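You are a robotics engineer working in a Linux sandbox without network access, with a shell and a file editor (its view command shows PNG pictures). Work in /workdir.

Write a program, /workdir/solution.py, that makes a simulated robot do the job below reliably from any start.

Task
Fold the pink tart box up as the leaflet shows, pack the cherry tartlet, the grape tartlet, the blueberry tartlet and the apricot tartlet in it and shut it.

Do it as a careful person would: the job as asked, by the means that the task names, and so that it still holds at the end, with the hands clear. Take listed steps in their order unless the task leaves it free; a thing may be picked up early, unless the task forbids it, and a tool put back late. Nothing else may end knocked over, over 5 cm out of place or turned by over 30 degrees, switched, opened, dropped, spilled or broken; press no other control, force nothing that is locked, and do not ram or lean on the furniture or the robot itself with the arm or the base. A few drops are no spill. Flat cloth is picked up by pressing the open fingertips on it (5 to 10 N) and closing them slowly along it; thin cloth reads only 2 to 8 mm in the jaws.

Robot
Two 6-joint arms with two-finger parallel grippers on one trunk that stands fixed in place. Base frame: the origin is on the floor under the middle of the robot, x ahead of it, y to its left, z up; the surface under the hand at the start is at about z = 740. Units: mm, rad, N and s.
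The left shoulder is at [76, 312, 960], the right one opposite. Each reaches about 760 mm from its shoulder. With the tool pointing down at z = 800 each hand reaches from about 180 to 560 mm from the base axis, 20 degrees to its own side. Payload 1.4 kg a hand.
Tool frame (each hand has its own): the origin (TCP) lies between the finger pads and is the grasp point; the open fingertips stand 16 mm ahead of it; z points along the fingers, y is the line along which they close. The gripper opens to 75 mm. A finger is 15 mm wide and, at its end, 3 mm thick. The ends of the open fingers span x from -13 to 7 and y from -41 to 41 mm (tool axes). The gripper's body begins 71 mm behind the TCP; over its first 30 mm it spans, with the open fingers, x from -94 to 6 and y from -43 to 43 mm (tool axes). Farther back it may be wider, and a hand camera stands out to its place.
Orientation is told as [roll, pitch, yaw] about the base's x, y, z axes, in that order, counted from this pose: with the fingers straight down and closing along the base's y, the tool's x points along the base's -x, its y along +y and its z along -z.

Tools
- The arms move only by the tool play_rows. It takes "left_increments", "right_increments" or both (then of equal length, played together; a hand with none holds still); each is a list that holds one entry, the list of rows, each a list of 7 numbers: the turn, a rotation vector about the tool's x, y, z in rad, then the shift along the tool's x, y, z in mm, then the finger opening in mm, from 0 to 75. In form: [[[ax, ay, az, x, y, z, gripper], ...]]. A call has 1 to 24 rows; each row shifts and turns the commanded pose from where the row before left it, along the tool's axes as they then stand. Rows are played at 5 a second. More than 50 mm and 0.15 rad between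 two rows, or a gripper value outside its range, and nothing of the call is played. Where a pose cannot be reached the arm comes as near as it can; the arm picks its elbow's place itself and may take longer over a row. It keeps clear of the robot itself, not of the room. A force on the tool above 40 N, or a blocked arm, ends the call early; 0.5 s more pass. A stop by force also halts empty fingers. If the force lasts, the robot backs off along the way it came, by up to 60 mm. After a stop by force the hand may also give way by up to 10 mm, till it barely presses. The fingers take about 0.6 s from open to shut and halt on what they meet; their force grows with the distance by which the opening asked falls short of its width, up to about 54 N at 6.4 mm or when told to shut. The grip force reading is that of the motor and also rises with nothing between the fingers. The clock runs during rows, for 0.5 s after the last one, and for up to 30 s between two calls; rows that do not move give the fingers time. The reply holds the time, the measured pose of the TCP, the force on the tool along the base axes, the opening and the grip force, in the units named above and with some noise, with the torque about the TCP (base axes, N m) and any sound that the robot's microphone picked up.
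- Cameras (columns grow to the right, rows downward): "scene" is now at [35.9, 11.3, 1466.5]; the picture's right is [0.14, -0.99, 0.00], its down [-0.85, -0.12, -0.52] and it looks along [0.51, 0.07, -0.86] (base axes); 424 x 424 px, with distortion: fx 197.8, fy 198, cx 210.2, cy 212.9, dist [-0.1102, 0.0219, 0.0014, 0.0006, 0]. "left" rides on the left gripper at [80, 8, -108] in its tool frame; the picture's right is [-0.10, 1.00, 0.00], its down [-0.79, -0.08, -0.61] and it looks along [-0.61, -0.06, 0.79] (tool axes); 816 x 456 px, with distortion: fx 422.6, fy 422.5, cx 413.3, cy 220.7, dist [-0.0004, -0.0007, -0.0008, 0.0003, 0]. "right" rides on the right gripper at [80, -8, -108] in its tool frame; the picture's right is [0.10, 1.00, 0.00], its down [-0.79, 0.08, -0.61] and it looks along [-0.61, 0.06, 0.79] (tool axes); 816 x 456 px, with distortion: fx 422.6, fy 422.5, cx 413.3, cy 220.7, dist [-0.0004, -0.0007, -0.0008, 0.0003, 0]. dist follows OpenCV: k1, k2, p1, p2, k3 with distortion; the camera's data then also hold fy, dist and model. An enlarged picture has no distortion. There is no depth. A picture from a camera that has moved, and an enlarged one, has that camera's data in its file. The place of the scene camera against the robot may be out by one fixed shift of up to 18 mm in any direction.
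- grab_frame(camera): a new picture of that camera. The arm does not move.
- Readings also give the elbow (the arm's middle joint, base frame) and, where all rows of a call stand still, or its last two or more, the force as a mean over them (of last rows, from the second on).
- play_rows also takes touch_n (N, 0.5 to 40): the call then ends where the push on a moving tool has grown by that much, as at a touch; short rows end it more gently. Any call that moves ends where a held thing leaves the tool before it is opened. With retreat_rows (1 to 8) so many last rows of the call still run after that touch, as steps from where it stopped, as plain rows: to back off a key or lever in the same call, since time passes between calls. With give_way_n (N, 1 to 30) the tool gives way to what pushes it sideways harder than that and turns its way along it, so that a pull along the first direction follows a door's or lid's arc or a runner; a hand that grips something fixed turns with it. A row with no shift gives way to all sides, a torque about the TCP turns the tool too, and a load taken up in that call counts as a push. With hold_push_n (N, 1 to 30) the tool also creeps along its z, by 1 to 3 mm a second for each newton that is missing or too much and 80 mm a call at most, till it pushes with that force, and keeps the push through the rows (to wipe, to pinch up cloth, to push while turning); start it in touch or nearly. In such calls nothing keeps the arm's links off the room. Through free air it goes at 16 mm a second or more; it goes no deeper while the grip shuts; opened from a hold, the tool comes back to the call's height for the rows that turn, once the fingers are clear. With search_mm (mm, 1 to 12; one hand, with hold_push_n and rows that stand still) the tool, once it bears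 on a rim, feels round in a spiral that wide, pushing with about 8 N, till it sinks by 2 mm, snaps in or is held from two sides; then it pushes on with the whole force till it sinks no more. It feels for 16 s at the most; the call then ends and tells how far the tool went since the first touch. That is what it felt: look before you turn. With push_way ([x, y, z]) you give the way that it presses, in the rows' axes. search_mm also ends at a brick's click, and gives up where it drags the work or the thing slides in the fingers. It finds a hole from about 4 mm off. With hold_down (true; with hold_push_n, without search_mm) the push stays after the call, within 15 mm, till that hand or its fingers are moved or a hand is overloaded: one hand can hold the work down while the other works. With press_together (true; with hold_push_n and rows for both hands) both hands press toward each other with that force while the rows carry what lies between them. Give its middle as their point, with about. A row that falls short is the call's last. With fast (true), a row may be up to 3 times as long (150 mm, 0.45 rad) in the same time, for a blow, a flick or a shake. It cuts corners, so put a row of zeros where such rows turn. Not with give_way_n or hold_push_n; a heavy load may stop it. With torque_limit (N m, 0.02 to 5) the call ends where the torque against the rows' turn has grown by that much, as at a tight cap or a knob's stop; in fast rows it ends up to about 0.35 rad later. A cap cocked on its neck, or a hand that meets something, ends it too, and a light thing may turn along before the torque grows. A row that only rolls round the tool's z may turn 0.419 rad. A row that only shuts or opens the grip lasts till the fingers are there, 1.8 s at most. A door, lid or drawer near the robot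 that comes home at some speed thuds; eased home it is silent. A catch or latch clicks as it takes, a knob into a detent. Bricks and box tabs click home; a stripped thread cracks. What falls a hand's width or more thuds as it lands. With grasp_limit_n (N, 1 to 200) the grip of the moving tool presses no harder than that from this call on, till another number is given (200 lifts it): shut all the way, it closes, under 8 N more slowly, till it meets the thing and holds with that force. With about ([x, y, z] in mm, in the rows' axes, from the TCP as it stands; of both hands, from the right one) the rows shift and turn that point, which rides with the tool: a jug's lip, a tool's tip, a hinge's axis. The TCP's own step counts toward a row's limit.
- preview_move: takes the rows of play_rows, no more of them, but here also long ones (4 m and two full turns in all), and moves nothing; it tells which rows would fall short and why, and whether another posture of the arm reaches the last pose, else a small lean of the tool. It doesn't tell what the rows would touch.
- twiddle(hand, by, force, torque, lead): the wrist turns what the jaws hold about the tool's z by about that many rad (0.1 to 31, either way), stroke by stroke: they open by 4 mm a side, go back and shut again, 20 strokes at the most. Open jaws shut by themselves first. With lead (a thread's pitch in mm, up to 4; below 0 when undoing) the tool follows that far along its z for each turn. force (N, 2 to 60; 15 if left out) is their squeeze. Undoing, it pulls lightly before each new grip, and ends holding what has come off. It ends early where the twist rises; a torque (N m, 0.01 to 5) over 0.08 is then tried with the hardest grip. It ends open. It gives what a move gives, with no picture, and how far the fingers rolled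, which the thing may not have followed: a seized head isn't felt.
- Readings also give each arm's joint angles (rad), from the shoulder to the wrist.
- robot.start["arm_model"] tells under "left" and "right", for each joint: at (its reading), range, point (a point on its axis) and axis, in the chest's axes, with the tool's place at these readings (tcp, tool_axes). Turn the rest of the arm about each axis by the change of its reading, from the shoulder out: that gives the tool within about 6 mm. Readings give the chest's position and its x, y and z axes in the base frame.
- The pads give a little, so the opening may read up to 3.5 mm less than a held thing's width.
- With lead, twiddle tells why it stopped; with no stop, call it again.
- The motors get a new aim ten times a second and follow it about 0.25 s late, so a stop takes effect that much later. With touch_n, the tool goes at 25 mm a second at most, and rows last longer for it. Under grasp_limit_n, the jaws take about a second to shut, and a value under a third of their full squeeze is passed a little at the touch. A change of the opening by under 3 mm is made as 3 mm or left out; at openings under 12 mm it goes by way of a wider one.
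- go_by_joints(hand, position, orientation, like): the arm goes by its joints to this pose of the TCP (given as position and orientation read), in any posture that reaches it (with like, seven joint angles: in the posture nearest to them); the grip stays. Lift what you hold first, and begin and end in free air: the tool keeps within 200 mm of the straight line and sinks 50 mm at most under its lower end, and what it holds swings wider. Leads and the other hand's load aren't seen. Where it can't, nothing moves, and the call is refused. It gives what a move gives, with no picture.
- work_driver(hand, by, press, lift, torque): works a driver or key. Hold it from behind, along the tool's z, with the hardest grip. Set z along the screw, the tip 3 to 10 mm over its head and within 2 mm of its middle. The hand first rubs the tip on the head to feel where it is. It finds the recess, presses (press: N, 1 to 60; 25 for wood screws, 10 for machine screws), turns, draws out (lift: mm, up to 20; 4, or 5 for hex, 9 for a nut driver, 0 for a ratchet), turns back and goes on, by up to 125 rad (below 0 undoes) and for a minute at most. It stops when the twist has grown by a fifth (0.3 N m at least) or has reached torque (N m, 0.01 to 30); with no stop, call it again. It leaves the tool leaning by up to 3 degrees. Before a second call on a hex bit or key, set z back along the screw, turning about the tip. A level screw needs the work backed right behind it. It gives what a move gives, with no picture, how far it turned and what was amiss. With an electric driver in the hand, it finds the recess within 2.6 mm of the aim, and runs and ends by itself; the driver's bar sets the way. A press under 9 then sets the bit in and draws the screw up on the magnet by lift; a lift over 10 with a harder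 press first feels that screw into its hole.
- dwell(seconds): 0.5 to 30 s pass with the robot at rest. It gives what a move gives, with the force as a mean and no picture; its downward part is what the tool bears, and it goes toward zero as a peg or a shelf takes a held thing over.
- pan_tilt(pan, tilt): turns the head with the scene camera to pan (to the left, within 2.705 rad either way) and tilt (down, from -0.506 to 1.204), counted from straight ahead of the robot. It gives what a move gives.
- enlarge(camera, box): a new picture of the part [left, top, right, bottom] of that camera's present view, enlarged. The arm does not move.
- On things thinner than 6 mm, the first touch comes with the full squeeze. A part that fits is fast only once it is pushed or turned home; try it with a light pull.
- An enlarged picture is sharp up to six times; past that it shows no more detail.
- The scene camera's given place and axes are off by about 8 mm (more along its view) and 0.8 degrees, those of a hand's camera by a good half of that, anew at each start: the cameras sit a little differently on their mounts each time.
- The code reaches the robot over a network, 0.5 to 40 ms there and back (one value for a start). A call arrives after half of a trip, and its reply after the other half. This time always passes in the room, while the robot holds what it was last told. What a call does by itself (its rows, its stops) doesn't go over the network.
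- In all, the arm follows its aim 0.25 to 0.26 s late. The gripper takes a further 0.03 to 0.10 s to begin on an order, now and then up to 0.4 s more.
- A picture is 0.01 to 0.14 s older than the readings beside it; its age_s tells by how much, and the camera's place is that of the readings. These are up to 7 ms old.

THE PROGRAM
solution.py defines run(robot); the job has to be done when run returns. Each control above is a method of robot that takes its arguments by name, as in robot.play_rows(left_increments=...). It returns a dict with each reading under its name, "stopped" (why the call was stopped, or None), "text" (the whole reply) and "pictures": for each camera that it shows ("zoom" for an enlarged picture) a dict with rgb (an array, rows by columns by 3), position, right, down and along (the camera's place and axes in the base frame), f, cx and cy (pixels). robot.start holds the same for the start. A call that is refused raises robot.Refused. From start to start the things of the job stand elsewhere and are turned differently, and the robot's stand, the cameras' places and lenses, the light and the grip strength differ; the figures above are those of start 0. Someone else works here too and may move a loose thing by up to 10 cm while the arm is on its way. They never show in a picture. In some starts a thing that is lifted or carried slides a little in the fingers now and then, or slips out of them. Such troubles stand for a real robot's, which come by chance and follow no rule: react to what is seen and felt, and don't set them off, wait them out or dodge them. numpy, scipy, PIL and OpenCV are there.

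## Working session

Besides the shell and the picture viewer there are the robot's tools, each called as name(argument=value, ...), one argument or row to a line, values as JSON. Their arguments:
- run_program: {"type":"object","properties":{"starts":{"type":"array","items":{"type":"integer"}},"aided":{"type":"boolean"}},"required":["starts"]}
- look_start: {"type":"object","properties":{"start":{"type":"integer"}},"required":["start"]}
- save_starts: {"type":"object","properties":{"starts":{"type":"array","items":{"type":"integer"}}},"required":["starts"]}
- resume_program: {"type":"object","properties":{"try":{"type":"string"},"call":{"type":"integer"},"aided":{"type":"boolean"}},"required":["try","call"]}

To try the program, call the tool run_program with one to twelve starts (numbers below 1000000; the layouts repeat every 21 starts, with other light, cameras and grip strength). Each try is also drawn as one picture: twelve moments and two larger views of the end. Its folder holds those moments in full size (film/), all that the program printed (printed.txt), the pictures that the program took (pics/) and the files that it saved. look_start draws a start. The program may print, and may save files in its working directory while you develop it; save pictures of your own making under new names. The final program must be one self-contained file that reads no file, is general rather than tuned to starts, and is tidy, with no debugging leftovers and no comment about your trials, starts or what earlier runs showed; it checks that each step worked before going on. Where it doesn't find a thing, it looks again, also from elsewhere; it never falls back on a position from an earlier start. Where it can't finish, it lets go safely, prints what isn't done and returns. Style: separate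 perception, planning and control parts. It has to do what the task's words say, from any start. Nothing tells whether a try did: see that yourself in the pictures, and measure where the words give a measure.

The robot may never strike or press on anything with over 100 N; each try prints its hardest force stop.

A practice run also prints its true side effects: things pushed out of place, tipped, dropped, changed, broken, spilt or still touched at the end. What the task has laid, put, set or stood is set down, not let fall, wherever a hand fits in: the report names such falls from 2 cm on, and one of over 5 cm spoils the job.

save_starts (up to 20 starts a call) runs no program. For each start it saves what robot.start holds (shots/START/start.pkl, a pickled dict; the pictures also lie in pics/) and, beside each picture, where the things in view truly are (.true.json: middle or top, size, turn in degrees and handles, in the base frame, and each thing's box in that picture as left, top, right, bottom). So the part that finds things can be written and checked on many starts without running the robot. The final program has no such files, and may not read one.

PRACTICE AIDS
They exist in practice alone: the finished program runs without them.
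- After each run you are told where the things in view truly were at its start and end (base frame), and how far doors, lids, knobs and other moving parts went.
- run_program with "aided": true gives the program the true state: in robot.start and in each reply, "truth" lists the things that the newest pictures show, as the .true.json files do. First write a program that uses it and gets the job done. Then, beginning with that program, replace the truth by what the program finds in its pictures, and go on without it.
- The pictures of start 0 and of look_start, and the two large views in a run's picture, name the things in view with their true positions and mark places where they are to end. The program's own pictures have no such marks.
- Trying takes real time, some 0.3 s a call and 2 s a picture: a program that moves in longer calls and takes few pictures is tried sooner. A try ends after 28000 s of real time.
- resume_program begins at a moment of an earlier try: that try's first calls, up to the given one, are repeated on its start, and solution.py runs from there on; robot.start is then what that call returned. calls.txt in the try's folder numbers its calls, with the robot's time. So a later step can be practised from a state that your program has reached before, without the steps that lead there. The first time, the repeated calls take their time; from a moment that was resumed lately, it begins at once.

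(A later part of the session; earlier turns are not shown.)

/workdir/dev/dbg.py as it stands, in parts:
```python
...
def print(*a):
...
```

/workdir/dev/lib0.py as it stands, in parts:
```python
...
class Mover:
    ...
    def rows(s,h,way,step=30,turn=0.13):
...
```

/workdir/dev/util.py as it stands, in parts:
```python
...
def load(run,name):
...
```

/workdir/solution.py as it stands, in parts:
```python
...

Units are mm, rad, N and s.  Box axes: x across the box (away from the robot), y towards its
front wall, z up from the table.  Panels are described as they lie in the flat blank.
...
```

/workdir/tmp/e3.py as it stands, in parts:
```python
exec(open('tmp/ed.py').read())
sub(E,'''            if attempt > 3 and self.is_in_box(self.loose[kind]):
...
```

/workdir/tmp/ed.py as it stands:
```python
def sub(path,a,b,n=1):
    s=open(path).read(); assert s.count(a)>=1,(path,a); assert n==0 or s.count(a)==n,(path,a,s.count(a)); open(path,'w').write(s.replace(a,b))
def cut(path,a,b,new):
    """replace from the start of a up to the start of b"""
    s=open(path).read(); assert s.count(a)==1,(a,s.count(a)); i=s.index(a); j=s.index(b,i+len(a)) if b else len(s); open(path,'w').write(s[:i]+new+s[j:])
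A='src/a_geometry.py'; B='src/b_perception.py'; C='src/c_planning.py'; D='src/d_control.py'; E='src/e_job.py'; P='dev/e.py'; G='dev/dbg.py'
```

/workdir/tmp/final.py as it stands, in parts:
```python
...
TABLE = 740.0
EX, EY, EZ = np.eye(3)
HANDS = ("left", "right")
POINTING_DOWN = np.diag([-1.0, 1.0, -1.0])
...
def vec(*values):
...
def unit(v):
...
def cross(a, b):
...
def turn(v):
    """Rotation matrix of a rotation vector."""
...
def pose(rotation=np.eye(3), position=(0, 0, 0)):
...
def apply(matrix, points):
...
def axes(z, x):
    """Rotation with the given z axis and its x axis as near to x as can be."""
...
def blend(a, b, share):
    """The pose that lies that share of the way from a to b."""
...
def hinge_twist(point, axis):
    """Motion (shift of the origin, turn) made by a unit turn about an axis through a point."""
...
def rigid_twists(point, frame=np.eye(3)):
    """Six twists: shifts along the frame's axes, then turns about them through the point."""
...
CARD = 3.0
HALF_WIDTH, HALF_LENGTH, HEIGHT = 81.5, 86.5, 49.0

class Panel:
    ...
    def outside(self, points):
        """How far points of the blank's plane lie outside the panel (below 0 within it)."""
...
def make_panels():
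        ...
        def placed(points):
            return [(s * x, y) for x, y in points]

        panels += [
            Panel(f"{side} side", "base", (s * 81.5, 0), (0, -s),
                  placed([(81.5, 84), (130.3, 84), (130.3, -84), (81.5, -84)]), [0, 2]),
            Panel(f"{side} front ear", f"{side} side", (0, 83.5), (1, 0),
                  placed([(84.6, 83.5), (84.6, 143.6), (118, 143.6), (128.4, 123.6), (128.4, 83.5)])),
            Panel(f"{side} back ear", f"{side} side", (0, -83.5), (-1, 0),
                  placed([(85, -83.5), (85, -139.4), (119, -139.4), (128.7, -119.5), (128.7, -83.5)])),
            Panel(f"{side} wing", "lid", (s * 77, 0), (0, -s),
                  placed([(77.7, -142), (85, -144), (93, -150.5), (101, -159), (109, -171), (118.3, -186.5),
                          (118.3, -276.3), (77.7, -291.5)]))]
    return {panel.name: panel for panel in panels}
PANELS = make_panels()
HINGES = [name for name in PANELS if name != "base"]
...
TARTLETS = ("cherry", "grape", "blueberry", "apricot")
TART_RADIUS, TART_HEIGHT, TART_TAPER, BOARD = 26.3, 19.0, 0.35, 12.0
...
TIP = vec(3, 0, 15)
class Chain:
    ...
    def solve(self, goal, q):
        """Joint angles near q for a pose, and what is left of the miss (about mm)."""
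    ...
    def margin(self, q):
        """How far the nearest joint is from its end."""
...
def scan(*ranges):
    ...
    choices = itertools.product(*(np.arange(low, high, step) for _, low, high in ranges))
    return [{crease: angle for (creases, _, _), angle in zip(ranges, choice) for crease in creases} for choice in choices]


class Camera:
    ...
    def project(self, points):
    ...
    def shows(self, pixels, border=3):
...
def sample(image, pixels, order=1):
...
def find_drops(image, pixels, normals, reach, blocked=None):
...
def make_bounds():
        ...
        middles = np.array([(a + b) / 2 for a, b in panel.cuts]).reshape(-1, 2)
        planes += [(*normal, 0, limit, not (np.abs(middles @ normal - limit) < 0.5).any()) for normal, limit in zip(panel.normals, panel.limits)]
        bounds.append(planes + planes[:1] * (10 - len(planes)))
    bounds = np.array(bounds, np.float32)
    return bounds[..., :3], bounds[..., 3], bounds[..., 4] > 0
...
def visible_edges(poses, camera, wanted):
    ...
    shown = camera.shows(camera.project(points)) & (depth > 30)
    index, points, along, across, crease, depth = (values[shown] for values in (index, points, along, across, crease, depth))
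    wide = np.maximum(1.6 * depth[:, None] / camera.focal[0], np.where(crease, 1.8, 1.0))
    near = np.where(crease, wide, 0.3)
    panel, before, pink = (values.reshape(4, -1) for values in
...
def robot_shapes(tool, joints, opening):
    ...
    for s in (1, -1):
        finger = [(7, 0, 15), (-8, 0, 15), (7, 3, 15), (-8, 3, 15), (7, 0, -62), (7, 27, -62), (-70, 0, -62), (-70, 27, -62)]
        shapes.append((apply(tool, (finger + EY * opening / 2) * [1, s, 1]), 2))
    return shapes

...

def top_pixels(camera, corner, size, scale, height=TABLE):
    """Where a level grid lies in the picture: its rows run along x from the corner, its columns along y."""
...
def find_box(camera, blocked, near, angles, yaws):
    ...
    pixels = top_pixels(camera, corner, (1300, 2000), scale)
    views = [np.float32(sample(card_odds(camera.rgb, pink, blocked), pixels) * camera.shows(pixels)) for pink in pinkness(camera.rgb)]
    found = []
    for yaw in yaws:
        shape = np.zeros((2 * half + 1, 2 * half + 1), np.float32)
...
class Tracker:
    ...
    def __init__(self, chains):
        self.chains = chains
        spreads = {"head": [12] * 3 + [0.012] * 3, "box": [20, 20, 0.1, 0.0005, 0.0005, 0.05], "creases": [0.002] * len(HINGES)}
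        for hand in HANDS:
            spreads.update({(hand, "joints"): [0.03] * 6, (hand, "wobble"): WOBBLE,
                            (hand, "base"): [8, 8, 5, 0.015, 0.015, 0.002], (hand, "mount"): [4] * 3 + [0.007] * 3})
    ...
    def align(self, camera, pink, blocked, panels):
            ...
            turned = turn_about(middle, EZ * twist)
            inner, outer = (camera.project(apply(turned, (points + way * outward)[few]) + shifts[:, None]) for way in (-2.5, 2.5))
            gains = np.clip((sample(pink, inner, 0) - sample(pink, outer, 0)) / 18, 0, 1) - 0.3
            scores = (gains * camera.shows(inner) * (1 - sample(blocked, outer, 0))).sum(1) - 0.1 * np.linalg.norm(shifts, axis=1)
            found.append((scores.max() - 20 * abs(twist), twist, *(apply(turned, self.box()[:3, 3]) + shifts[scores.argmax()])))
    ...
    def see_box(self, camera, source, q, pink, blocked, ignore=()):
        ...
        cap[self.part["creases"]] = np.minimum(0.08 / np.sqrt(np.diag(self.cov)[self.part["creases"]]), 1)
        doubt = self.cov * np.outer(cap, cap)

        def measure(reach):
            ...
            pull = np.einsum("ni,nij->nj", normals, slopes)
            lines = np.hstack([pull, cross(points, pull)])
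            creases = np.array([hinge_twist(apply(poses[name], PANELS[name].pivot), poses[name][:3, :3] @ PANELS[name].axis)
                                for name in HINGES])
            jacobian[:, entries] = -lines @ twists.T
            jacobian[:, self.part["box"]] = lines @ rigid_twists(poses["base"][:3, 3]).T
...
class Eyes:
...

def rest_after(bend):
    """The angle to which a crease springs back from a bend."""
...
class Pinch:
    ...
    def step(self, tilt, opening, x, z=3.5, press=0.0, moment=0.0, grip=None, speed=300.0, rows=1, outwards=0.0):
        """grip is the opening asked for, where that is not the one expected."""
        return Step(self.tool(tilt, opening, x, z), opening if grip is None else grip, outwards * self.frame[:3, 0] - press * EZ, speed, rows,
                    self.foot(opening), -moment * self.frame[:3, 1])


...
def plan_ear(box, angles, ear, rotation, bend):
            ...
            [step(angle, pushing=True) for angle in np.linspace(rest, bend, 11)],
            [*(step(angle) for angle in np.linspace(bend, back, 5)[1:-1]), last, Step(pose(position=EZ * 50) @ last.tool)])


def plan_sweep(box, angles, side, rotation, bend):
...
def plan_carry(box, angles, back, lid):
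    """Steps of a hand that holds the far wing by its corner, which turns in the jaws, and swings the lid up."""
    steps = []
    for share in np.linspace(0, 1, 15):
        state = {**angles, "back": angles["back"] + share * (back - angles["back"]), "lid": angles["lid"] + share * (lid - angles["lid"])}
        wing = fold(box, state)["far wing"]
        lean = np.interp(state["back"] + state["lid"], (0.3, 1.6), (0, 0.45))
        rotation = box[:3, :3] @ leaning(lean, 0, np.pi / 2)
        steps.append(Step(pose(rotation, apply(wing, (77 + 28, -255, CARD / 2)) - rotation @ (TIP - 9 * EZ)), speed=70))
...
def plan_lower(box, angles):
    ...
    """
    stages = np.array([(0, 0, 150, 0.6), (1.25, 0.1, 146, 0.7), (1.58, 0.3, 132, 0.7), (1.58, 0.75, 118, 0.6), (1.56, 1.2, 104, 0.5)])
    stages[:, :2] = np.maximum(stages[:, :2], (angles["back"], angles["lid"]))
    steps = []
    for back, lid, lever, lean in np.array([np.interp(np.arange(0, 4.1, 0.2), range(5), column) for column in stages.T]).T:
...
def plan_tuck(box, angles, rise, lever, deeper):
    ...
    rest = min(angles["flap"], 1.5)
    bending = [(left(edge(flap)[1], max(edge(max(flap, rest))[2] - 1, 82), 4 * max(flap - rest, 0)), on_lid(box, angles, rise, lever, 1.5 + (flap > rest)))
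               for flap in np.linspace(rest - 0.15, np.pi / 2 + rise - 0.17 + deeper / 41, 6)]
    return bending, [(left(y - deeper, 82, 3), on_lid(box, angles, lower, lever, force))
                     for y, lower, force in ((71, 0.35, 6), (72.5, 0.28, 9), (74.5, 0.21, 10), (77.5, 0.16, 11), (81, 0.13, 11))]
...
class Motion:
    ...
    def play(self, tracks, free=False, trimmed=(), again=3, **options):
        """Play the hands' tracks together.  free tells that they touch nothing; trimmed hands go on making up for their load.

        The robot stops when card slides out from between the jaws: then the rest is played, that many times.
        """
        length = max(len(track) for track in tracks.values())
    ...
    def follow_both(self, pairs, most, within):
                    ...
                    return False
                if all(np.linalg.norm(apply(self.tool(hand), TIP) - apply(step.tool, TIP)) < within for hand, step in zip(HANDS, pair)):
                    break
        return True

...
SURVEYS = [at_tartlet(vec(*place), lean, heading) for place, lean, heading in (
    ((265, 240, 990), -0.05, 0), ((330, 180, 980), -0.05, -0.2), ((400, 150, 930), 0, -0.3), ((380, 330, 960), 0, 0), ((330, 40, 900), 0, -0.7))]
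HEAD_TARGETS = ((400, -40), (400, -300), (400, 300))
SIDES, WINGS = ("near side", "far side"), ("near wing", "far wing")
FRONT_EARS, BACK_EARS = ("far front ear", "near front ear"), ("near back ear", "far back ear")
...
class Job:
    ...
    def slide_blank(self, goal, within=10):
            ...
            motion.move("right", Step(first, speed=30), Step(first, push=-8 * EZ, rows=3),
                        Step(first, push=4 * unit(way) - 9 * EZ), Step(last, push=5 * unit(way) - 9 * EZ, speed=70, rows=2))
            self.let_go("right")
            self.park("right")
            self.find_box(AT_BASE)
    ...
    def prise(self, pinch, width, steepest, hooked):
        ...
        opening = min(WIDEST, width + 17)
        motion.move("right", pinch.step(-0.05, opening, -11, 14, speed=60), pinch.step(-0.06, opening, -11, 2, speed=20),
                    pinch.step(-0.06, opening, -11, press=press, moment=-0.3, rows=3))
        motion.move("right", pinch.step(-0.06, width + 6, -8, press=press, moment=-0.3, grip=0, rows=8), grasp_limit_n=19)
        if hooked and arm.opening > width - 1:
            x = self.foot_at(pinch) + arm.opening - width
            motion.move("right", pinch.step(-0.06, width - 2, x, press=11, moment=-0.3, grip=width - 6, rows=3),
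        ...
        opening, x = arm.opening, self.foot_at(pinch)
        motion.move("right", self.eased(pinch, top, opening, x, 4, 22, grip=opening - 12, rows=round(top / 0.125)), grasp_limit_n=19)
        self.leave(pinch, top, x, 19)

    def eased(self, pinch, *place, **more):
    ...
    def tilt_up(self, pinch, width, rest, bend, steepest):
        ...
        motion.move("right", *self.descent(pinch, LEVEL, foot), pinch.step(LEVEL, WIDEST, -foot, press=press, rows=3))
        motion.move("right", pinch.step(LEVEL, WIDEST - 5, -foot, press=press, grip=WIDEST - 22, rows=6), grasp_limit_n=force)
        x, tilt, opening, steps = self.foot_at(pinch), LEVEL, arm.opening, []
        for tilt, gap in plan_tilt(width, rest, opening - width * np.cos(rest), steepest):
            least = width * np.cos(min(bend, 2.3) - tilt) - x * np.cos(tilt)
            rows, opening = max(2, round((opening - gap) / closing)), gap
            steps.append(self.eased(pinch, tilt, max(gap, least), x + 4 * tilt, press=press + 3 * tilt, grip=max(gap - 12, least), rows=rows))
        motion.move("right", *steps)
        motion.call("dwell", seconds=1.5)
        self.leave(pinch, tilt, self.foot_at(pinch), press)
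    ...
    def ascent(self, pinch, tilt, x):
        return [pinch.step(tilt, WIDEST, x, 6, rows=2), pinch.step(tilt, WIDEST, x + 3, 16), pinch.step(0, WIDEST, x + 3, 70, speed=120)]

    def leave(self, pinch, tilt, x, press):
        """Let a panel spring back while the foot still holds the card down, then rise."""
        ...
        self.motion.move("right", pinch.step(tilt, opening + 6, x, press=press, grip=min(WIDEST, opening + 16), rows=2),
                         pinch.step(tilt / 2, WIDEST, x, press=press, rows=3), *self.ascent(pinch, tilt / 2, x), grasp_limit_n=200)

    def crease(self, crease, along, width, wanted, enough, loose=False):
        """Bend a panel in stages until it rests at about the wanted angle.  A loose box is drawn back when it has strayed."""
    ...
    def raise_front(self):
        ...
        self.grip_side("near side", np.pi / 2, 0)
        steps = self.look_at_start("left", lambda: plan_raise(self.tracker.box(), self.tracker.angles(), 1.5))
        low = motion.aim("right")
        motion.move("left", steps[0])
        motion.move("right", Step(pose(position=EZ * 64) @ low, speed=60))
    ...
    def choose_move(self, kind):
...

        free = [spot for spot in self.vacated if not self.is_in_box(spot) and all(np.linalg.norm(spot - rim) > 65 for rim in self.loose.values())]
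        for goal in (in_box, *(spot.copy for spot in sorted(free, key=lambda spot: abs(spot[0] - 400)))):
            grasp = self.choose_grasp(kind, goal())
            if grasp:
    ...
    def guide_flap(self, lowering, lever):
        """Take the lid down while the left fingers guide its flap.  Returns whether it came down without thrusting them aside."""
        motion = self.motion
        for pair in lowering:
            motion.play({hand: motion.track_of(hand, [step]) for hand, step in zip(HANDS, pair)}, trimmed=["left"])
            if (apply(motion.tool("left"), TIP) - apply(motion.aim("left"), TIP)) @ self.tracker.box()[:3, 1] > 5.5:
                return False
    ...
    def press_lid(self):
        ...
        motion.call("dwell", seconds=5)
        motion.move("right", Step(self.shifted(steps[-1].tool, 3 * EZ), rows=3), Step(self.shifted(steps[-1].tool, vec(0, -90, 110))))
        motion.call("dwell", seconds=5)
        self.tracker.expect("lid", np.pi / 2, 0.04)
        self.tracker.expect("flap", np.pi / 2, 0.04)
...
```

```bash
cd /workdir && cat > tmp/wrap.py <<'EOF'
F=dict(a='src/a_geometry.py',b='src/b_perception.py',c='src/c_planning.py',d='src/d_control.py',e='src/e_job.py')
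N={}
def R(key,text,n=1): N[key]=(text.strip('\n').split('\n'),n)
R('b11','''
    return [{crease: angle for (creases, _, _), angle in zip(ranges, choice) for crease in creases}
            for choice in choices]''')
R('b86','''
            pivot, axis = panel.pivot[:2], panel.axis[:2]
            ends = [pivot + axis * ((end - pivot) @ axis) for end in panel.outline[[0, -1]]]''')
R('b99','''
        planes += [(*normal, 0, limit, not (np.abs(middles @ normal - limit) < 0.5).any())
                   for normal, limit in zip(panel.normals, panel.limits)]''')
R('b129','''
    """Of the wanted edge points, those at which pink meets something else.

    Returns their index, place and direction, and the way out of the pink.
    """''')
R('b139','''
    index, points, along, across, crease, depth = (
        values[shown] for values in (index, points, along, across, crease, depth))''')
R('b142','''
    probes = np.vstack([points + way * across for way in (-wide, -near, near, wide)])
    panel, before, pink = (values.reshape(4, -1) for values in first_hits(placed, eye, probes))''',2)
R('b182','''
        red = np.maximum(red, green * (1 + 0.3 * np.clip((red - 240) / 13, 0, 1)))
        images.append(red - 2 * green + UNCLIPPED[rgb[..., 2]])''')
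R('b202','''
        finger = [(7, 0, 15), (-8, 0, 15), (7, 3, 15), (-8, 3, 15),
                  (7, 0, -62), (7, 27, -62), (-70, 0, -62), (-70, 27, -62)]''')
R('b238','''
    views = [np.float32(sample(card_odds(camera.rgb, pink, blocked), pixels) * camera.shows(pixels))
             for pink in pinkness(camera.rgb)]''')
R('b244','''
            cells = np.round((shadow[:, :2] - near) / scale + half).astype(np.int32)
            cv2.fillConvexPoly(shape, cv2.convexHull(cells[:, ::-1]), 1)''')
R('b247','''
            matches = cv2.matchTemplate(view, shape / shape.sum() - ring / ring.sum(), cv2.TM_CCORR)
            _, score, _, (column, row) = cv2.minMaxLoc(matches)''')
R('b273','''
    crust, inside, rim = np.clip(red - blue, 0, 1.1), radius < 15, abs(radius - 23.5) < 2.5
    rims = np.array([mean(crust, (sector == k) & rim) for k in range(8)])
    crust_or_unseen = np.maximum(crust, 0.8 * (1 - shown))
    around = np.array([mean(crust_or_unseen, (sector == k) & (abs(radius - 33) < 2.5)) for k in range(8)])
    broken, hidden = np.maximum(0.7 - np.sort(rims, 0)[1], 0), mean(shown, radius < 24) < 0.8
    roundness = np.sort(rims - around, 0)[3:6].mean(0) - broken - hidden
    roughness = np.abs(green - cv2.GaussianBlur(green, (0, 0), 2))
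    filling, ring = (np.dstack([mean(red - green, where), mean(green - blue, where)]) for where in (inside, rim))
    looks = np.dstack([filling, np.log(np.maximum(2 * mean(roughness, inside), 0.07))])
    odd = np.linalg.norm((looks - FILLINGS[:, None, None]) / FILLING_SPREADS[:, None, None], axis=3)''',8)
R('b319','''
            information = np.diag(doubt ** -2.0) + pull.T @ (pull * weights[:, None])
            step = np.linalg.solve(information, pull.T @ (weights * miss) - change / doubt ** 2)''')
R('b333','''
        spreads = {"head": [12] * 3 + [0.012] * 3, "box": [20, 20, 0.1, 0.0005, 0.0005, 0.05],
                   "creases": [0.002] * len(HINGES)}''')
R('b384','''
        rotation = axes((-0.609, -0.06 * s, 0.791), (-0.097 * s, 0.995, 0))
        return pose(turn(error[3:]) @ rotation, vec(80, 8 * s, -108) + error[:3])''')
R('b429','''
        """Iterated, robust update.  Returns which rows fit.

        measure(reach) gives rows of (jacobian, miss, spread, weight) from edges sought that many pixels away.
        """''')
R('b456','''
            lines = np.hstack([pull, cross(points, pull)])
            jacobian[:, self.part[hand, "mount"]] = -lines @ rigid_twists(camera.pose[:3, 3]).T''')
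R('b478','''
            inner, outer = (camera.project(apply(turned, (points + way * outward)[few]) + shifts[:, None])
                            for way in (-2.5, 2.5))''')
R('b480','''
            gains = gains * camera.shows(inner) * (1 - sample(blocked, outer, 0))
            scores = gains.sum(1) - 0.1 * np.linalg.norm(shifts, axis=1)
            place = apply(turned, self.box()[:3, 3]) + shifts[scores.argmax()]
            found.append((scores.max() - 20 * abs(twist), twist, *place))''',2)
R('b491','''
        odds = card_odds(camera.rgb, pink, blocked | paint_panels(camera, poses, names[~moved]))''')
R('b494','''
            area = odds[paint_panels(camera, poses, names[moved]) > 0].sum() * scale ** 2''')
R('b496','''
            reach = 0.8 + 0.9 * camera.focal[0] / depth
            drop = find_drops(pink, pixels, normals, reach, blocked)[1] if len(index) else np.zeros(0)''')
R('b510','''
            index, points, pixels, normals, slopes, depth = self.edges_in_view(camera, poses, blocked, wanted)''')
R('b516','''
            creases = np.array([hinge_twist(apply(poses[name], PANELS[name].pivot),
                                            poses[name][:3, :3] @ PANELS[name].axis) for name in HINGES])''',2)
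R('b533','''
        """Like see_box, but first the box is roughly aligned, if asked for, and each scan's best setting is taken."""''')
R('c82','''
            tilt = np.arctan2(edge[1], edge[0]) - np.arcsin((height - 2 * (angle - rest)) / np.linalg.norm(edge))
            lever = width''')
R('c94','''
        closed, bent = chosen[-1][1] - row[1], row[2] - chosen[-1][2]
        if closed > 3.1 and bent > 0.1 or bent > 0.3 or row is rows[-1]:''')
R('c118','''
        return Step(self.tool(tilt, opening, x, z), opening if grip is None else grip,
                    outwards * self.frame[:3, 0] - press * EZ, speed, rows,''')
R('c174','''
            [*(step(angle) for angle in np.linspace(bend, back, 5)[1:-1]), last,
             Step(pose(position=EZ * 50) @ last.tool)])''')
R('c190','''
    """Steps in which the shut fingers come in under the inner wall's end and lift the front wall by it."""''')
R('c212','''
        needed = outside[outside[:, 2] < 0, 1].max(initial=30 * (wall < 1.5))
        opening = min(needed + np.interp(bend, (1.5, 2), (5, 2)), 60)''')
R('c221','''
    steps = [step(*stage) for stage in subdivided(stages, 2)]''')
R('c231','''
        state = {**angles, "back": angles["back"] + share * (back - angles["back"]),
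                 "lid": angles["lid"] + share * (lid - angles["lid"])}''')
R('c240','''
    """Steps in which the shut fingers push the lid near its end: first the back wall goes home, then the lid sinks.''')
R('c244','''
    stages = np.array([(0, 0, 150, 0.6), (1.25, 0.1, 146, 0.7), (1.58, 0.3, 132, 0.7), (1.58, 0.75, 118, 0.6),
                       (1.56, 1.2, 104, 0.5)])''')
R('c247','''
    for back, lid, lever, lean in subdivided(stages, 5):''')
R('c262','''
    """Two lists of pairs of steps, for the left and the right hand.

    First the backs of the left fingers bend the flap in; then they guide it while the right ones take the lid down.
    """''')
R('c272','''
    bending = [(left(edge(flap)[1], max(edge(max(flap, rest))[2] - 1, 82), 4 * max(flap - rest, 0)),
                on_lid(box, angles, rise, lever, 1.5 + (flap > rest)))''')
R('c274','''
    stages = (71, 0.35, 6), (72.5, 0.28, 9), (74.5, 0.21, 10), (77.5, 0.16, 11), (81, 0.13, 11)
    guiding = [(left(y - deeper, 82, 3), on_lid(box, angles, lower, lever, force)) for y, lower, force in stages]
    return bending, guiding''',2)
R('c282','''
HAND_HULL = (HAND_CAMERA + [(102, y, -145) for y in (-15, 31)]
             + [(x, y, z) for x in (-94, 0) for y in (-82, 82) for z in (-95, -110)])''')
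R('c313','''
    tartlets = [distance(np.linalg.norm(points[:, :2] - rim[:2], axis=1) - TART_RADIUS, points[:, 2] - rim[2])
                for rim in rims]
    return min(walls + tartlets)''')
R('d89','''
            along_tool = shift @ before[:3, :3] @ turn(k * rotation)
            rows.append([*rotation.tolist(), *along_tool.tolist(), float(np.clip(opening, 0, WIDEST))])''')
R('d180','''
        opening = grip if opening is None else opening
        return [*after, *((first + share * (q - first), np.zeros(6), opening) for share in shares)]''')
R('d183','''
        """Postures with the fingertips that far above their place at q; the hand turns where a joint runs out."""''')
R('d187','''
                q = self.tracker.solve(hand, pose(tool[:3, :3], tip - tool[:3, :3] @ TIP), q)[0]
                q = np.clip(q, chain.low + RESERVE, chain.high - 0.08)''')
R('d196','''
        track = [(q, arm.push * max(0.0, 1 - height / 6), opening) for q, height in zip(postures, heights)]
        with contextlib.suppress(Failed):
            self.play({hand: track}, grasp_limit_n=200)''',2)
R('d204','''
        postures = self.rise_of(hand, arm.q, -np.linspace(0, way, int(way / 6) + 2))
        self.play({hand: [(q, np.zeros(6), arm.grip) for q in postures]})''')
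R('d222','''
        """Play the hands' tracks together.

        free tells that they touch nothing; trimmed hands go on making up for their load.''',2)
R('d239','''
                command = arm.command_for(q, push, track[min(k + 1, len(track) - 1)][0])
                due[hand] = np.clip(command, arm.chain.low + 0.02, arm.chain.high - 0.02), opening''')
R('d246','''
            increments = {f"{hand}_increments": [rows[hand][first:first + 24]] for hand in rows}
            reply = self.call("play_rows", **increments, **options)''')
R('d277','''
        increments = {f"{hand}_increments": [[[0.0] * 6 + [opening]] * rows]}
        if self.call("play_rows", **increments, grasp_limit_n=force)["stopped"]:''')
R('d305','''
                if all(np.linalg.norm(apply(self.tool(hand), TIP) - apply(step.tool, TIP)) < within
                       for hand, step in zip(HANDS, pair)):''')
R('e7','''
PARKED = {hand: pose(turn([0, -0.1, 0]) @ POINTING_DOWN, (230, s * 430, 950)) for hand, s in zip(HANDS, (1, -1))}''')
R('e14','''
    ((265, 240, 990), -0.05, 0), ((330, 180, 980), -0.05, -0.2), ((400, 150, 930), 0, -0.3),
    ((380, 330, 960), 0, 0), ((330, 40, 900), 0, -0.7))]''')
R('e47','''
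        return [
            ("lay the blank ready", self.get_ready, lambda: len(self.calibrated) == 2, AT_BASE),
            ("raise the side walls", self.raise_sides, lambda: above(1.47, *SIDES), AT_SIDES),
            ("turn in the front ears", self.turn_front_ears, lambda: above(1.2, *FRONT_EARS), AT_EARS),
            ("raise the front wall", self.raise_front, lambda: above(0.65, "front"), AT_FRONT),
            ("lock the front wall", self.lock_front, lambda: self.rim_pressed and self.tracker.is_locked(), AT_FRONT),
            ("turn in the back ears", self.turn_back_ears, lambda: above(1.2, *BACK_EARS), AT_BACK_EARS),
            ("fold the flap and wings", self.fold_wings, lambda: above(0.88, "flap") and above(1.5, *WINGS), AT_WINGS),
            ("raise the back wall", self.raise_back, lambda: above(0.3, "back"), AT_LID),
            ("pack the tartlets", self.pack_all, lambda: len(self.packed) == len(TARTLETS), AT_WHOLE),
            ("shut the lid", self.shut, lambda: self.angle("back", "lid") > 3.05, AT_LID)]''',10)
R('e122','''
            if (self.eyes.find_box() and self.eyes.look_from_head(-70, 300, view[2]) > 0.4
                    and self.eyes.look_from_head(*view) > 0.55):''')
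R('e158','''
                        Step(first, push=4 * unit(way) - 9 * EZ),
                        Step(last, push=5 * unit(way) - 9 * EZ, speed=70, rows=2))''')
R('e191','''
        def bearable(step):
            return self.arms["right"].effort(self.motion.posture("right", step.tool), step.push) < 1.12

        pinch = max((Pinch(self.tracker.panels(), crease, along, side) for side in (1, -1)),
                    key=lambda pinch: min(room(pinch.tool(0, WIDEST, -22, 78)), room(pinch.tool(0.45, 55, -32, 3))))
        steps = {tilt: pinch.step(tilt, 45, -32, press=21) for tilt in np.arange(0.4, 0.85, 0.02)}
        tilts = [tilt for tilt, step in steps.items() if room(step.tool) > 0.13 and (tilt < 0.47 or bearable(step))]''',5)
R('e207','''
        motion.move("right", pinch.step(-0.05, opening, -11, 14, speed=60),
                    pinch.step(-0.06, opening, -11, 2, speed=20),''')
R('e209','''
        motion.move("right", pinch.step(-0.06, width + 6, -8, press=press, moment=-0.3, grip=0, rows=8),
                    grasp_limit_n=19)''')
R('e212','''
            motion.move("right", *(pinch.step(-0.06, width - 2, x, press=force, moment=-0.3, grip=width - 6, rows=3)
                                   for force in (11, 21)), grasp_limit_n=25)''',2)
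R('e215','''
        motion.move("right", self.eased(pinch, top, opening, x, 4, 22, grip=opening - 12, rows=round(top / 0.125)),
                    grasp_limit_n=19)''')
R('e235','''
        motion.move("right", pinch.step(LEVEL, WIDEST - 5, -foot, press=press, grip=WIDEST - 22, rows=6),
                    grasp_limit_n=force)''')
R('e240','''
            steps.append(self.eased(pinch, tilt, max(gap, least), x + 4 * tilt, press=press + 3 * tilt,
                                    grip=max(gap - 12, least), rows=rows))''')
R('e253','''
        steps = []
        for (tilt, gap, angle, lever), grip in zip(rows[1:], in_steps([row[1] for row in rows[1:]], WIDEST)):
            moment = crease_moment(crease, angle, rest) * (1 + foot * np.cos(angle) / lever)
            steps.append(pinch.step(tilt, gap, -foot, press=press, grip=grip, moment=moment))
        motion.move("right", *steps, grasp_limit_n=200)''',4)
R('e268','''
        return [pinch.step(tilt, WIDEST, x, 6, rows=2), pinch.step(tilt, WIDEST, x + 3, 16),
                pinch.step(0, WIDEST, x + 3, 70, speed=120)]''')
R('e274','''
                         pinch.step(tilt / 2, WIDEST, x, press=press, rows=3), *self.ascent(pinch, tilt / 2, x),
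                         grasp_limit_n=200)''')
R('e277','''
        """Bend a panel in stages until it rests at about the wanted angle; a loose box that strays is drawn back."""''')
R('e283','''
            above = Pinch(self.tracker.panels(), crease, along, side).tool(0, WIDEST, -22, 78)
            self.motion.travel("right", above, WIDEST)''')
R('e457','''
            down = Step(at_height(9), push=-(18 + 2 * attempt) * EZ, rows=3)
            with contextlib.suppress(Failed):
                motion.move(hand, Step(motion.tool(hand), push=-10 * EZ, rows=2), down, down)''',2)
R('e518','''
        steps = self.look_at_start(
            "right", lambda: plan_carry(self.tracker.box(), self.tracker.angles(), 1.35, 0.2), 60)''')
R('e542','''
        """Note the tartlets that a camera shows within a span of a place; the packed ones in the box's axes."""''')
R('e556','''
            areas = (vec(430, 240, TABLE), 300), (box[:3, 3], 220)
            return any(kind in self.see_tartlets("head", middle, span) for middle, span in areas)''')
R('e578','''
            reached = (q is not None and chain.margin(q) > 0.12 and q[2] > 0.45 for q in postures)
            if all(map(clears_trunk, tools)) and all(reached):''')
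R('e583','''
        """The hand's lean and its headings for taking a tartlet and for setting it down; None if there is no way."""''')
R('e594','''
        """Where a tartlet goes next, and with which grasp: into the box, or first to where another one stood."""''')
R('e598','''
        free = [spot for spot in self.vacated
                if not self.is_in_box(spot) and all(np.linalg.norm(spot - rim) > 65 for rim in self.loose.values())]''')
R('e620','''
            if (not seen or np.linalg.norm(self.loose[kind][:2] - expected[:2]) > within
                    or not clears_trunk(at_tartlet(self.loose[kind] + 6 * EX, lean, heading))):''')
R('e643','''
        rising = pose(position=-EZ * 10) @ blend(lifted, hover, max(1 - 170 / way, 0))
        risen = pose(position=EZ * 4) @ blend(hover, pose(lifted[:3, :3], (*lifted[:2, 3], hover[2, 3])),
                                              min(130 / way, 1))
        motion.move("left", Step(rising, speed=110), Step(risen), Step(hover, speed=80))''',2)
R('e755','''
        """Take the lid down while the left fingers guide its flap.

        Returns whether it came down without thrusting them aside.
        """''')
R('e784','''
            slope, force = (self.lid_rise(lever), 3) if down else (rise, 1)
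            motion.move("right", on_lid(self.tracker.box(), self.tracker.angles(), slope, lever, force))''')
R('e797','''
        motion.move("right", Step(self.shifted(steps[-1].tool, 3 * EZ), rows=3),
                    Step(self.shifted(steps[-1].tool, vec(0, -90, 110))))''')
for k,f in F.items():
    L=open('bak/src_087/'+f[4:]).read().split('\n')
    for n in sorted((int(x[1:]) for x in N if x[0]==k),reverse=True):
        t,c=N[k+str(n)]; L[n-1:n-1+c]=t
    open(f,'w').write('\n'.join(L))
exec(open('tmp/ed.py').read())
sub(A,'HALF_WIDTH, HALF_LENGTH, HEIGHT = 81.5, 86.5, 49.0','HALF_WIDTH, HALF_LENGTH = 81.5, 86.5')
sub(B,'def top_pixels(','''def paint_panels(camera, poses, names):
    return paint_shapes(camera, [(corners, 0) for corners in outlines(poses, names)])


def top_pixels(''')
sub(B,'doubt = self.cov * np.outer(cap, cap)','doubt, wanted = self.cov * np.outer(cap, cap), ~moved_by(ignore)')
sub(C,'def rest_after(','''def subdivided(stages, pieces):
    """The rows of a table, with each gap between them cut into that many pieces."""
    places = np.linspace(0, len(stages) - 1, (len(stages) - 1) * pieces + 1)
    return np.array([np.interp(places, range(len(stages)), column) for column in stages.T]).T


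def rest_after(''')
EOF
python3 tmp/wrap.py && cat src/[a-z]_*.py > tmp/final.py && python3 tmp/final.py && awk 'length>120' tmp/final.py; ls runs/087_start127/pics | head -8; head -5 runs/087_start127/calls.txt; cat runs/087_start127/pics/*_zoom.json | head -c 600
```

```text
000_left.json
000_left.png
000_right.json
000_right.png
000_scene.json
000_scene.png
004_scene.json
004_scene.png
1 1.1 s go_by_joints
2 2.6 s go_by_joints
3 3.7 s pan_tilt
4 3.8 s grab_frame
5 4.0 s enlarge
{"position": [34.2, -8.0, 1464.6], "right": [-0.0983, -0.9952, 0.0], "down": [-0.8637, 0.0853, -0.4967], "along": [0.4943, -0.0488, -0.8679], "f": 562.4, "cx": 69.0, "cy": 248.8, "age_s": 0.107}{"position": [34.2, -8.0, 1464.6], "right": [-0.0983, -0.9952, 0.0], "down": [-0.8637, 0.0853, -0.4967], "along": [0.4943, -0.0488, -0.8679], "f": 910.5, "cx": 88.2, "cy": 258.6, "age_s": 0.106}{"position": [34.2, -8.0, 1464.6], "right": [-0.0983, -0.9952, 0.0], "down": [-0.8637, 0.0853, -0.4967], "along": [0.4943, -0.0488, -0.8679], "f": 545.6, "cx": 64.2, "cy": 201.8, "age_s": 0.131}{"position": [34.2
```

save_starts(
  starts=[127,132],
)

```text
shots/127: start.pkl, pics/000_scene.true.json, pics/000_right.true.json, pics/000_left.true.json
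shots/132: start.pkl, pics/000_scene.true.json, pics/000_right.true.json, pics/000_left.true.json
```

```bash
cd /workdir && cat > dev/replay.py <<'EOF'
"""python3 dev/replay.py FILE RUN: feed a recorded try to a program and compare the calls"""
import sys,pickle,glob,json,re,runpy,numpy as np,cv2
from PIL import Image
cv2.setNumThreads(1)
run=sys.argv[2]; S=re.search(r'start(\d+)',run).group(1)
L=pickle.load(open(run+'/log.pkl','rb')); pics=[f for f in sorted(glob.glob(run+'/pics/*.png')) if '/000_' not in f]
def flat(v): return np.concatenate([flat(x) for x in v]) if isinstance(v,(list,tuple)) else np.array([hash(v)%997 if isinstance(v,str) else v],float)
class Robot:
    class Refused(Exception): pass
    start=pickle.load(open(f'shots/{S}/start.pkl','rb')); start.pop('truth',None); n=0; worst=0
    def __getattr__(s,name):
        def f(**k):
            c,k0,r=L[s.n]; s.n+=1
            assert c==name and k.keys()==k0.keys(),(s.n,c,name)
            a,b=flat([k[x] for x in sorted(k)]),flat([k0[x] for x in sorted(k)]); assert a.shape==b.shape,(s.n,c,a.shape,b.shape)
            s.worst=max(s.worst,np.abs(a-b).max()); assert s.worst<0.5,(s.n,c,s.worst)
            r={a:b for a,b in r.items() if a!='truth'}
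            if name in('grab_frame','enlarge'):
                p=pics.pop(0); r['pictures']={p[:-4].split('_')[-1]:dict(json.load(open(p[:-4]+'.json')),rgb=np.array(Image.open(p).convert('RGB')))}
            return r
        return f
R=Robot(); runpy.run_path(sys.argv[1])['run'](R); print(run,'calls',R.n,'of',len(L),'largest difference',R.worst)
EOF
(python3 dev/replay.py tmp/final.py runs/087_start127 2>&1 | tail -4) & (python3 dev/replay.py tmp/final.py runs/087_start132 2>&1 | tail -4); wait
```

```text
  File "/workdir/dev/replay.py", line 16, in f
    s.worst=max(s.worst,np.abs(a-b).max()); assert s.worst<0.5,(s.n,c,s.worst)
                                                   ^^^^^^^^^^^
AssertionError: (126, 'play_rows', np.float64(18.62063559011499))
The box is folded, packed and shut.
runs/087_start132 calls 726 of 726 largest difference 4.784800047374915e-05
```

```bash
cd /workdir && cat bak/src_087/[a-z]_*.py | sed -E '/self\.R\b/d' > tmp/old.py && python3 dev/replay.py tmp/old.py runs/087_start127 2>&1 | tail -2; grep -nE "^#12[2-7]|look#12" runs/087_start127/out.txt | cut -c1-200
```

```text
                                                   ^^^^^^^^^^^
AssertionError: (126, 'play_rows', np.float64(18.62063559011499))
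5:  look#12 r 0.94 78 err(-5,-1,0) 
76:#122 leave r[60 2 71][135 3 73] e[7 2 2] F[-6 -1 1] g75/0 | (407,-188,2)y1 FS=56 
77:  look#124 r 1.00 75 err(2,-3,-1) FS=57/56 score
78:#125 fold_over r[40 2 2][114 2 -0] e[1 2 -2] F[-1 -2 18] g75/0 | (407,-188,1)y1 
79:#126 fold_over r[49 2 3][67 2 11] e[9 2 -1] F[-1 1 15] g20/3 | FS=135 FFE=-1 FBE=-1 
```

```bash
cd /workdir && python3 - <<'EOF'
exec(open('tmp/ed.py').read())
sub(A,'''Units are mm, rad''','''Geometry describes the box and the arms.  Perception fits them, and the tartlets, to the pictures.
Planning turns that into waypoints, and Control takes the soft arms through them.  The job
runs the leaflet's steps in their order, and checks each one with the head's camera.

Units are mm, rad''')
EOF
cat > fin.sh <<'EOF'
#!/bin/bash
cd /workdir; cat src/[a-z]_*.py > solution.py; python3 solution.py; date
EOF
chmod +x fin.sh; ./fin.sh; cp -r src bak/src_088; grep -nE "truth|open\(|pickle|os\.|time\.|start [0-9]" solution.py; grep -n "print(" solution.py; tail -16 solution.py
```

```text
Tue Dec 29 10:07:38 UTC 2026
1623:            print(f"Trying to {words}: {trouble}.")
1869:                print(f"Folding the {crease}: {trouble}.")
2075:        print("The front wall's tabs were not heard to click.")
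2258:                print(f"Carrying the {kind} tartlet: {trouble}.")
2277:                print(f"Moving the {kind} tartlet: {trouble}.")
2290:                print(f"Packing the {kind} tartlet: {trouble}.")
2408:            print(f"Could not {task[0]}: {trouble}.")
2409:            print("Not done: " + "; ".join(words for words, *_ in tasks[number:]) + ".")
2411:    print("The box is folded, packed and shut.")
        else:
            self.motion.travel("right", on_lid(self.tracker.box(), self.tracker.angles(), 0.4, 100).tool, 0, 130)
        self.press_lid()


def run(robot):
    job = Job(robot)
    tasks = job.tasks()
    for number, task in enumerate(tasks):
        try:
            job.carry_out(*task)
        except Failed as trouble:
            print(f"Could not {task[0]}: {trouble}.")
            print("Not done: " + "; ".join(words for words, *_ in tasks[number:]) + ".")
            return
    print("The box is folded, packed and shut.")
```

run_program(
  starts=[20,149,155,158,160,161,163,164,166,167,173,180],
)

```text
start 20: the program ran to its end; ended at 1110 s after 711 calls; force stops 0; side effects: none; picture: runs/089_start20/film.png
truly, at the start (base frame, mm): pink tart box middle [460.0, -254.0, 742.0], turned -180.0 degrees; cherry tartlet middle [418.0, 32.0, 762.0], turned 80.0 degrees; pink tart box inside top [460.0, -256.0, 743.0], turned -180.0 degrees; grape tartlet middle [432.0, 117.0, 762.0], turned 103.0 degrees; blueberry tartlet middle [319.0, 49.0, 762.0], turned 126.0 degrees; apricot tartlet middle [334.0, 134.0, 762.0], turned 149.0 degrees; pink tart box right side middle [354.0, -254.0, 742.0], turned to -0.0 degrees (shut 90.0, open 0.0); pink tart box right front ear middle [354.0, -142.0, 741.0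], turned to 0.0 degrees (shut 90.0, open 0.0); pink tart box front wall middle [460.0, -143.0, 741.0], turned to 0.0 degrees (shut 90.0, open 0.0); pink tart box right back ear middle [354.0, -365.0, 742.0], turned to -0.0 degrees (shut 90.0, open 0.0); pink tart box wall top middle [460.0, -115.0, 741.0], turned to -0.0 degrees (shut 90.0, open 0.0); pink tart box inner wall middle [460.0, -87.0, 741.0], turned to -0.0 degrees (shut 90.0, open 0.0); pink tart box back wall middle [460.0, -365.0, 742.0], turned to -0.0 degrees (shut 90.0, open 0.0); pink tart box left side middle [566.0, -254.0, 742.0], turned to -0.0 degrees (shut 90.0, open 0.0); pink tart box left front ear middle [566.0, -141.0, 741.0], turned to 0.0 degrees (shut 90.0, open 0.0); pink tart box right lid wing middle [364.0, -475.0, 741.0], turned to 0.0 degrees (shut 90.0, open 0.0)
truly, at the end (base frame, mm): pink tart box middle [375.0, -142.0, 741.0], turned 173.0 degrees; pink tart box right back ear middle [312.0, -218.0, 765.0], turned to 89.5 degrees (shut 90.0, open 0.0); pink tart box back wall middle [364.0, -229.0, 766.0], turned to 87.9 degrees (shut 90.0, open 0.0); pink tart box right lid wing middle [300.0, -136.0, 768.0], turned to 96.0 degrees (shut 90.0, open 0.0); pink tart box lid middle [375.0, -148.0, 787.0], turned to 94.4 degrees (shut 90.0, open 0.0); pink tart box right side middle [295.0, -131.0, 766.0], turned to 91.6 degrees (shut 90.0, open 0.0); pink tart box left lid wing middle [451.0, -156.0, 768.0], turned to 90.2 degrees (shut 90.0, open 0.0); pink tart box left side middle [456.0, -152.0, 766.0], turned to 89.6 degrees (shut 90.0, open 0.0); pastry board middle [376.0, 86.0, 746.0], turned 82.0 degrees; pink tart box wall top middle [386.0, -59.0, 790.0],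 turned to 91.2 degrees (shut 90.0, open 0.0); pink tart box lid flap middle [385.0, -67.0, 764.0], turned to 85.4 degrees (shut 90.0, open 0.0); pink tart box inner wall middle [385.0, -63.0, 766.0], turned to 88.0 degrees (shut 90.0, open 0.0); pink tart box front wall middle [386.0, -56.0, 766.0], turned to 89.4 degrees (shut 90.0, open 0.0)
truly, parts that move: pink tart box right side turns from 90 (shut) to 0 (open) degrees: -0 at the start, -0 to 161.5 on the way, 91.6 at the end; pink tart box right front ear turns from 90 (shut) to 0 (open) degrees: 0 at the start, -78.9 to 156 on the way, 89.6 at the end; pink tart box front wall turns from 90 (shut) to 0 (open) degrees: 0 at the start, -0.1 to 90.9 on the way, 89.4 at the end; pink tart box right back ear turns from 90 (shut) to 0 (open) degrees: -0 at the start, -78.9 to 151.9 on the way, 89.5 at the end; pink tart box wall top turns from 90 (shut) to 0 (open) degrees: -0 at the start, -0.1 to 97.7 on the way, 91.2 at the end; pink tart box inner wall turns from 90 (shut) to 0 (open) degrees: -0 at the start, -0 to 107.5 on the way, 88 at the end; pink tart box back wall turns from 90 (shut) to 0 (open) degrees: -0 at the start, -0.8 to 90.5 on the way, 87.9 at the end; pink tart box left side turns from 90 (shut) to 0 (open) degrees: -0 at the start, -0 to 142.5 on the way, 89.6 at the end
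Trying to lay the blank ready: the box does not look as expected.
The box is folded, packed and shut.

start 149: the program ran to its end; ended at 1126 s after 689 calls; force stops 0; side effects: none; picture: runs/089_start149/film.png
truly, at the start (base frame, mm): pink tart box middle [460.0, -191.0, 742.0], turned 180.0 degrees; cherry tartlet middle [446.0, 250.0, 762.0], turned 151.0 degrees; pink tart box inside top [460.0, -193.0, 743.0], turned 180.0 degrees; grape tartlet middle [370.0, 292.0, 762.0], turned 174.0 degrees; blueberry tartlet middle [398.0, 163.0, 762.0], turned -163.0 degrees; apricot tartlet middle [323.0, 204.0, 762.0], turned -140.0 degrees; pink tart box right front ear middle [354.0, -79.0, 741.0], turned to 0.0 degrees (shut 90.0, open 0.0); pink tart box right side middle [354.0, -191.0, 742.0], turned to -0.0 degrees (shut 90.0, open 0.0); pink tart box front wall middle [460.0, -80.0, 741.0], turned to 0.0 degrees (shut 90.0, open 0.0); pink tart box wall top middle [460.0, -52.0, 741.0], turned to -0.0 degrees (shut 90.0, open 0.0); pink tart box inner wall middle [460.0, -25.0, 741.0], turned to -0.0 degrees (shut 90.0, open 0.0); pink tart box right back ear middle [354.0, -302.0, 742.0], turned to -0.0 degrees (shut 90.0, open 0.0); pink tart box back wall middle [460.0, -303.0, 742.0], turned to -0.0 degrees (shut 90.0, open 0.0); pink tart box left front ear middle [566.0, -79.0, 741.0], turned to 0.0 degrees (shut 90.0, open 0.0); pink tart box left side middle [566.0, -192.0, 742.0], turned to -0.0 degrees (shut 90.0, open 0.0); pastry board middle [384.0, 227.0, 746.0], turned 151.0 degrees
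truly, at the end (base frame, mm): pink tart box middle [376.0, -119.0, 741.0], turned 178.0 degrees; pink tart box inside top [376.0, -121.0, 743.0], turned 178.0 degrees; pink tart box right back ear middle [319.0, -201.0, 766.0], turned to 89.4 degrees (shut 90.0, open 0.0); pastry board middle [384.0, 227.0, 746.0], turned 151.0 degrees; pink tart box back wall middle [373.0, -207.0, 766.0], turned to 87.6 degrees (shut 90.0, open 0.0); pink tart box right lid wing middle [300.0, -121.0, 768.0], turned to 93.0 degrees (shut 90.0, open 0.0); pink tart box right side middle [295.0, -116.0, 766.0], turned to 90.0 degrees (shut 90.0, open 0.0); pink tart box lid middle [376.0, -126.0, 787.0], turned to 94.7 degrees (shut 90.0, open 0.0); pink tart box left lid wing middle [453.0, -127.0, 768.0], turned to 90.1 degrees (shut 90.0, open 0.0); pink tart box left side middle [458.0, -122.0, 766.0], turned to 89.6 degrees (shut 90.0, open 0.0)
truly, parts that move: pink tart box right front ear turns from 90 (shut) to 0 (open) degrees: 0 at the start, -77.3 to 152.6 on the way, 89.6 at the end; pink tart box right side turns from 90 (shut) to 0 (open) degrees: -0 at the start, -0 to 160.4 on the way, 90 at the end; pink tart box front wall turns from 90 (shut) to 0 (open) degrees: 0 at the start, -0.8 to 90.7 on the way, 89.4 at the end; pink tart box wall top turns from 90 (shut) to 0 (open) degrees: -0 at the start, -0.2 to 98.4 on the way, 91.3 at the end; pink tart box inner wall turns from 90 (shut) to 0 (open) degrees: -0 at the start, -0 to 108.8 on the way, 87.8 at the end; pink tart box right back ear turns from 90 (shut) to 0 (open) degrees: -0 at the start, -77.2 to 149.8 on the way, 89.4 at the end; pink tart box back wall turns from 90 (shut) to 0 (open) degrees: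 -0 at the start, -0.7 to 90.5 on the way, 87.6 at the end; pink tart box left front ear turns from 90 (shut) to 0 (open) degrees: 0 at the start, -27.1 to 152.4 on the way, 89.6 at the end
The box is folded, packed and shut.

start 155: the program ran to its end; ended at 1102 s after 672 calls; force stops 0; side effects: none; picture: runs/089_start155/film.png
truly, at the start (base frame, mm): pink tart box middle [460.0, -191.0, 742.0], turned 180.0 degrees; cherry tartlet middle [449.0, 229.0, 762.0], turned 144.0 degrees; pink tart box inside top [460.0, -193.0, 743.0], turned 180.0 degrees; grape tartlet middle [380.0, 280.0, 762.0], turned 167.0 degrees; blueberry tartlet middle [390.0, 149.0, 762.0], turned -170.0 degrees; apricot tartlet middle [321.0, 200.0, 762.0], turned -147.0 degrees; pastry board middle [385.0, 215.0, 746.0], turned 144.0 degrees; pink tart box right front ear middle [354.0, -79.0, 741.0], turned to 0.0 degrees (shut 90.0, open 0.0); pink tart box right side middle [354.0, -191.0, 742.0], turned to -0.0 degrees (shut 90.0, open 0.0); pink tart box front wall middle [460.0, -80.0, 741.0], turned to 0.0 degrees (shut 90.0, open 0.0); pink tart box wall top middle [460.0, -52.0, 741.0], turned to -0.0 degrees (shut 90.0, open 0.0); pink tart box inner wall middle [460.0, -25.0, 741.0], turned to -0.0 degrees (shut 90.0, open 0.0); pink tart box right back ear middle [354.0, -302.0, 742.0], turned to -0.0 degrees (shut 90.0, open 0.0); pink tart box back wall middle [460.0, -303.0, 742.0], turned to -0.0 degrees (shut 90.0, open 0.0); pink tart box left front ear middle [566.0, -79.0, 741.0], turned to 0.0 degrees (shut 90.0, open 0.0); pink tart box left side middle [566.0, -192.0, 742.0], turned to -0.0 degrees (shut 90.0, open 0.0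)
truly, at the end (base frame, mm): pink tart box middle [393.0, -130.0, 741.0], turned 179.0 degrees; pink tart box inside top [393.0, -132.0, 743.0], turned 179.0 degrees; pink tart box right back ear middle [338.0, -213.0, 766.0], turned to 89.5 degrees (shut 90.0, open 0.0); pink tart box back wall middle [392.0, -218.0, 766.0], turned to 87.6 degrees (shut 90.0, open 0.0); pastry board middle [385.0, 215.0, 746.0], turned 144.0 degrees; pink tart box right lid wing middle [316.0, -134.0, 768.0], turned to 90.8 degrees (shut 90.0, open 0.0); pink tart box right side middle [311.0, -129.0, 766.0], turned to 90.5 degrees (shut 90.0, open 0.0); pink tart box lid middle [393.0, -137.0, 787.0], turned to 94.7 degrees (shut 90.0, open 0.0); pink tart box left lid wing middle [469.0, -136.0, 768.0], turned to 90.5 degrees (shut 90.0, open 0.0); pink tart box left side middle [474.0, -131.0, 766.0], turned to 89.7 degrees (shut 90.0, open 0.0); pink tart box wall top middle [394.0, -47.0, 790.0], turned to 90.7 degrees (shut 90.0, open 0.0); pink tart box lid flap middle [393.0, -55.0, 764.0], turned to 85.0 degrees (shut 90.0, open 0.0)
truly, parts that move: pink tart box right front ear turns from 90 (shut) to 0 (open) degrees: 0 at the start, -78.9 to 155.5 on the way, 89.6 at the end; pink tart box right side turns from 90 (shut) to 0 (open) degrees: -0 at the start, -0 to 161.4 on the way, 90.5 at the end; pink tart box front wall turns from 90 (shut) to 0 (open) degrees: 0 at the start, 0 to 91.3 on the way, 89.4 at the end; pink tart box wall top turns from 90 (shut) to 0 (open) degrees: -0 at the start, -0.2 to 98.3 on the way, 90.7 at the end; pink tart box inner wall turns from 90 (shut) to 0 (open) degrees: -0 at the start, -0 to 111 on the way, 88.5 at the end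; pink tart box right back ear turns from 90 (shut) to 0 (open) degrees: -0 at the start, -78.9 to 150.9 on the way, 89.5 at the end; pink tart box back wall turns from 90 (shut) to 0 (open) degrees: -0 at the start, -0.9 to 90.5 on the way, 87.6 at the end; pink tart box left front ear turns from 90 (shut) to 0 (open) degrees: 0 at the start, -20.6 to 154 on the way, 89.6 at the end
The box is folded, packed and shut.

start 158: the program ran to its end; ended at 2472 s after 1604 calls; force stops 1, the hardest at 40 N; side effects: none; picture: runs/089_start158/film.png
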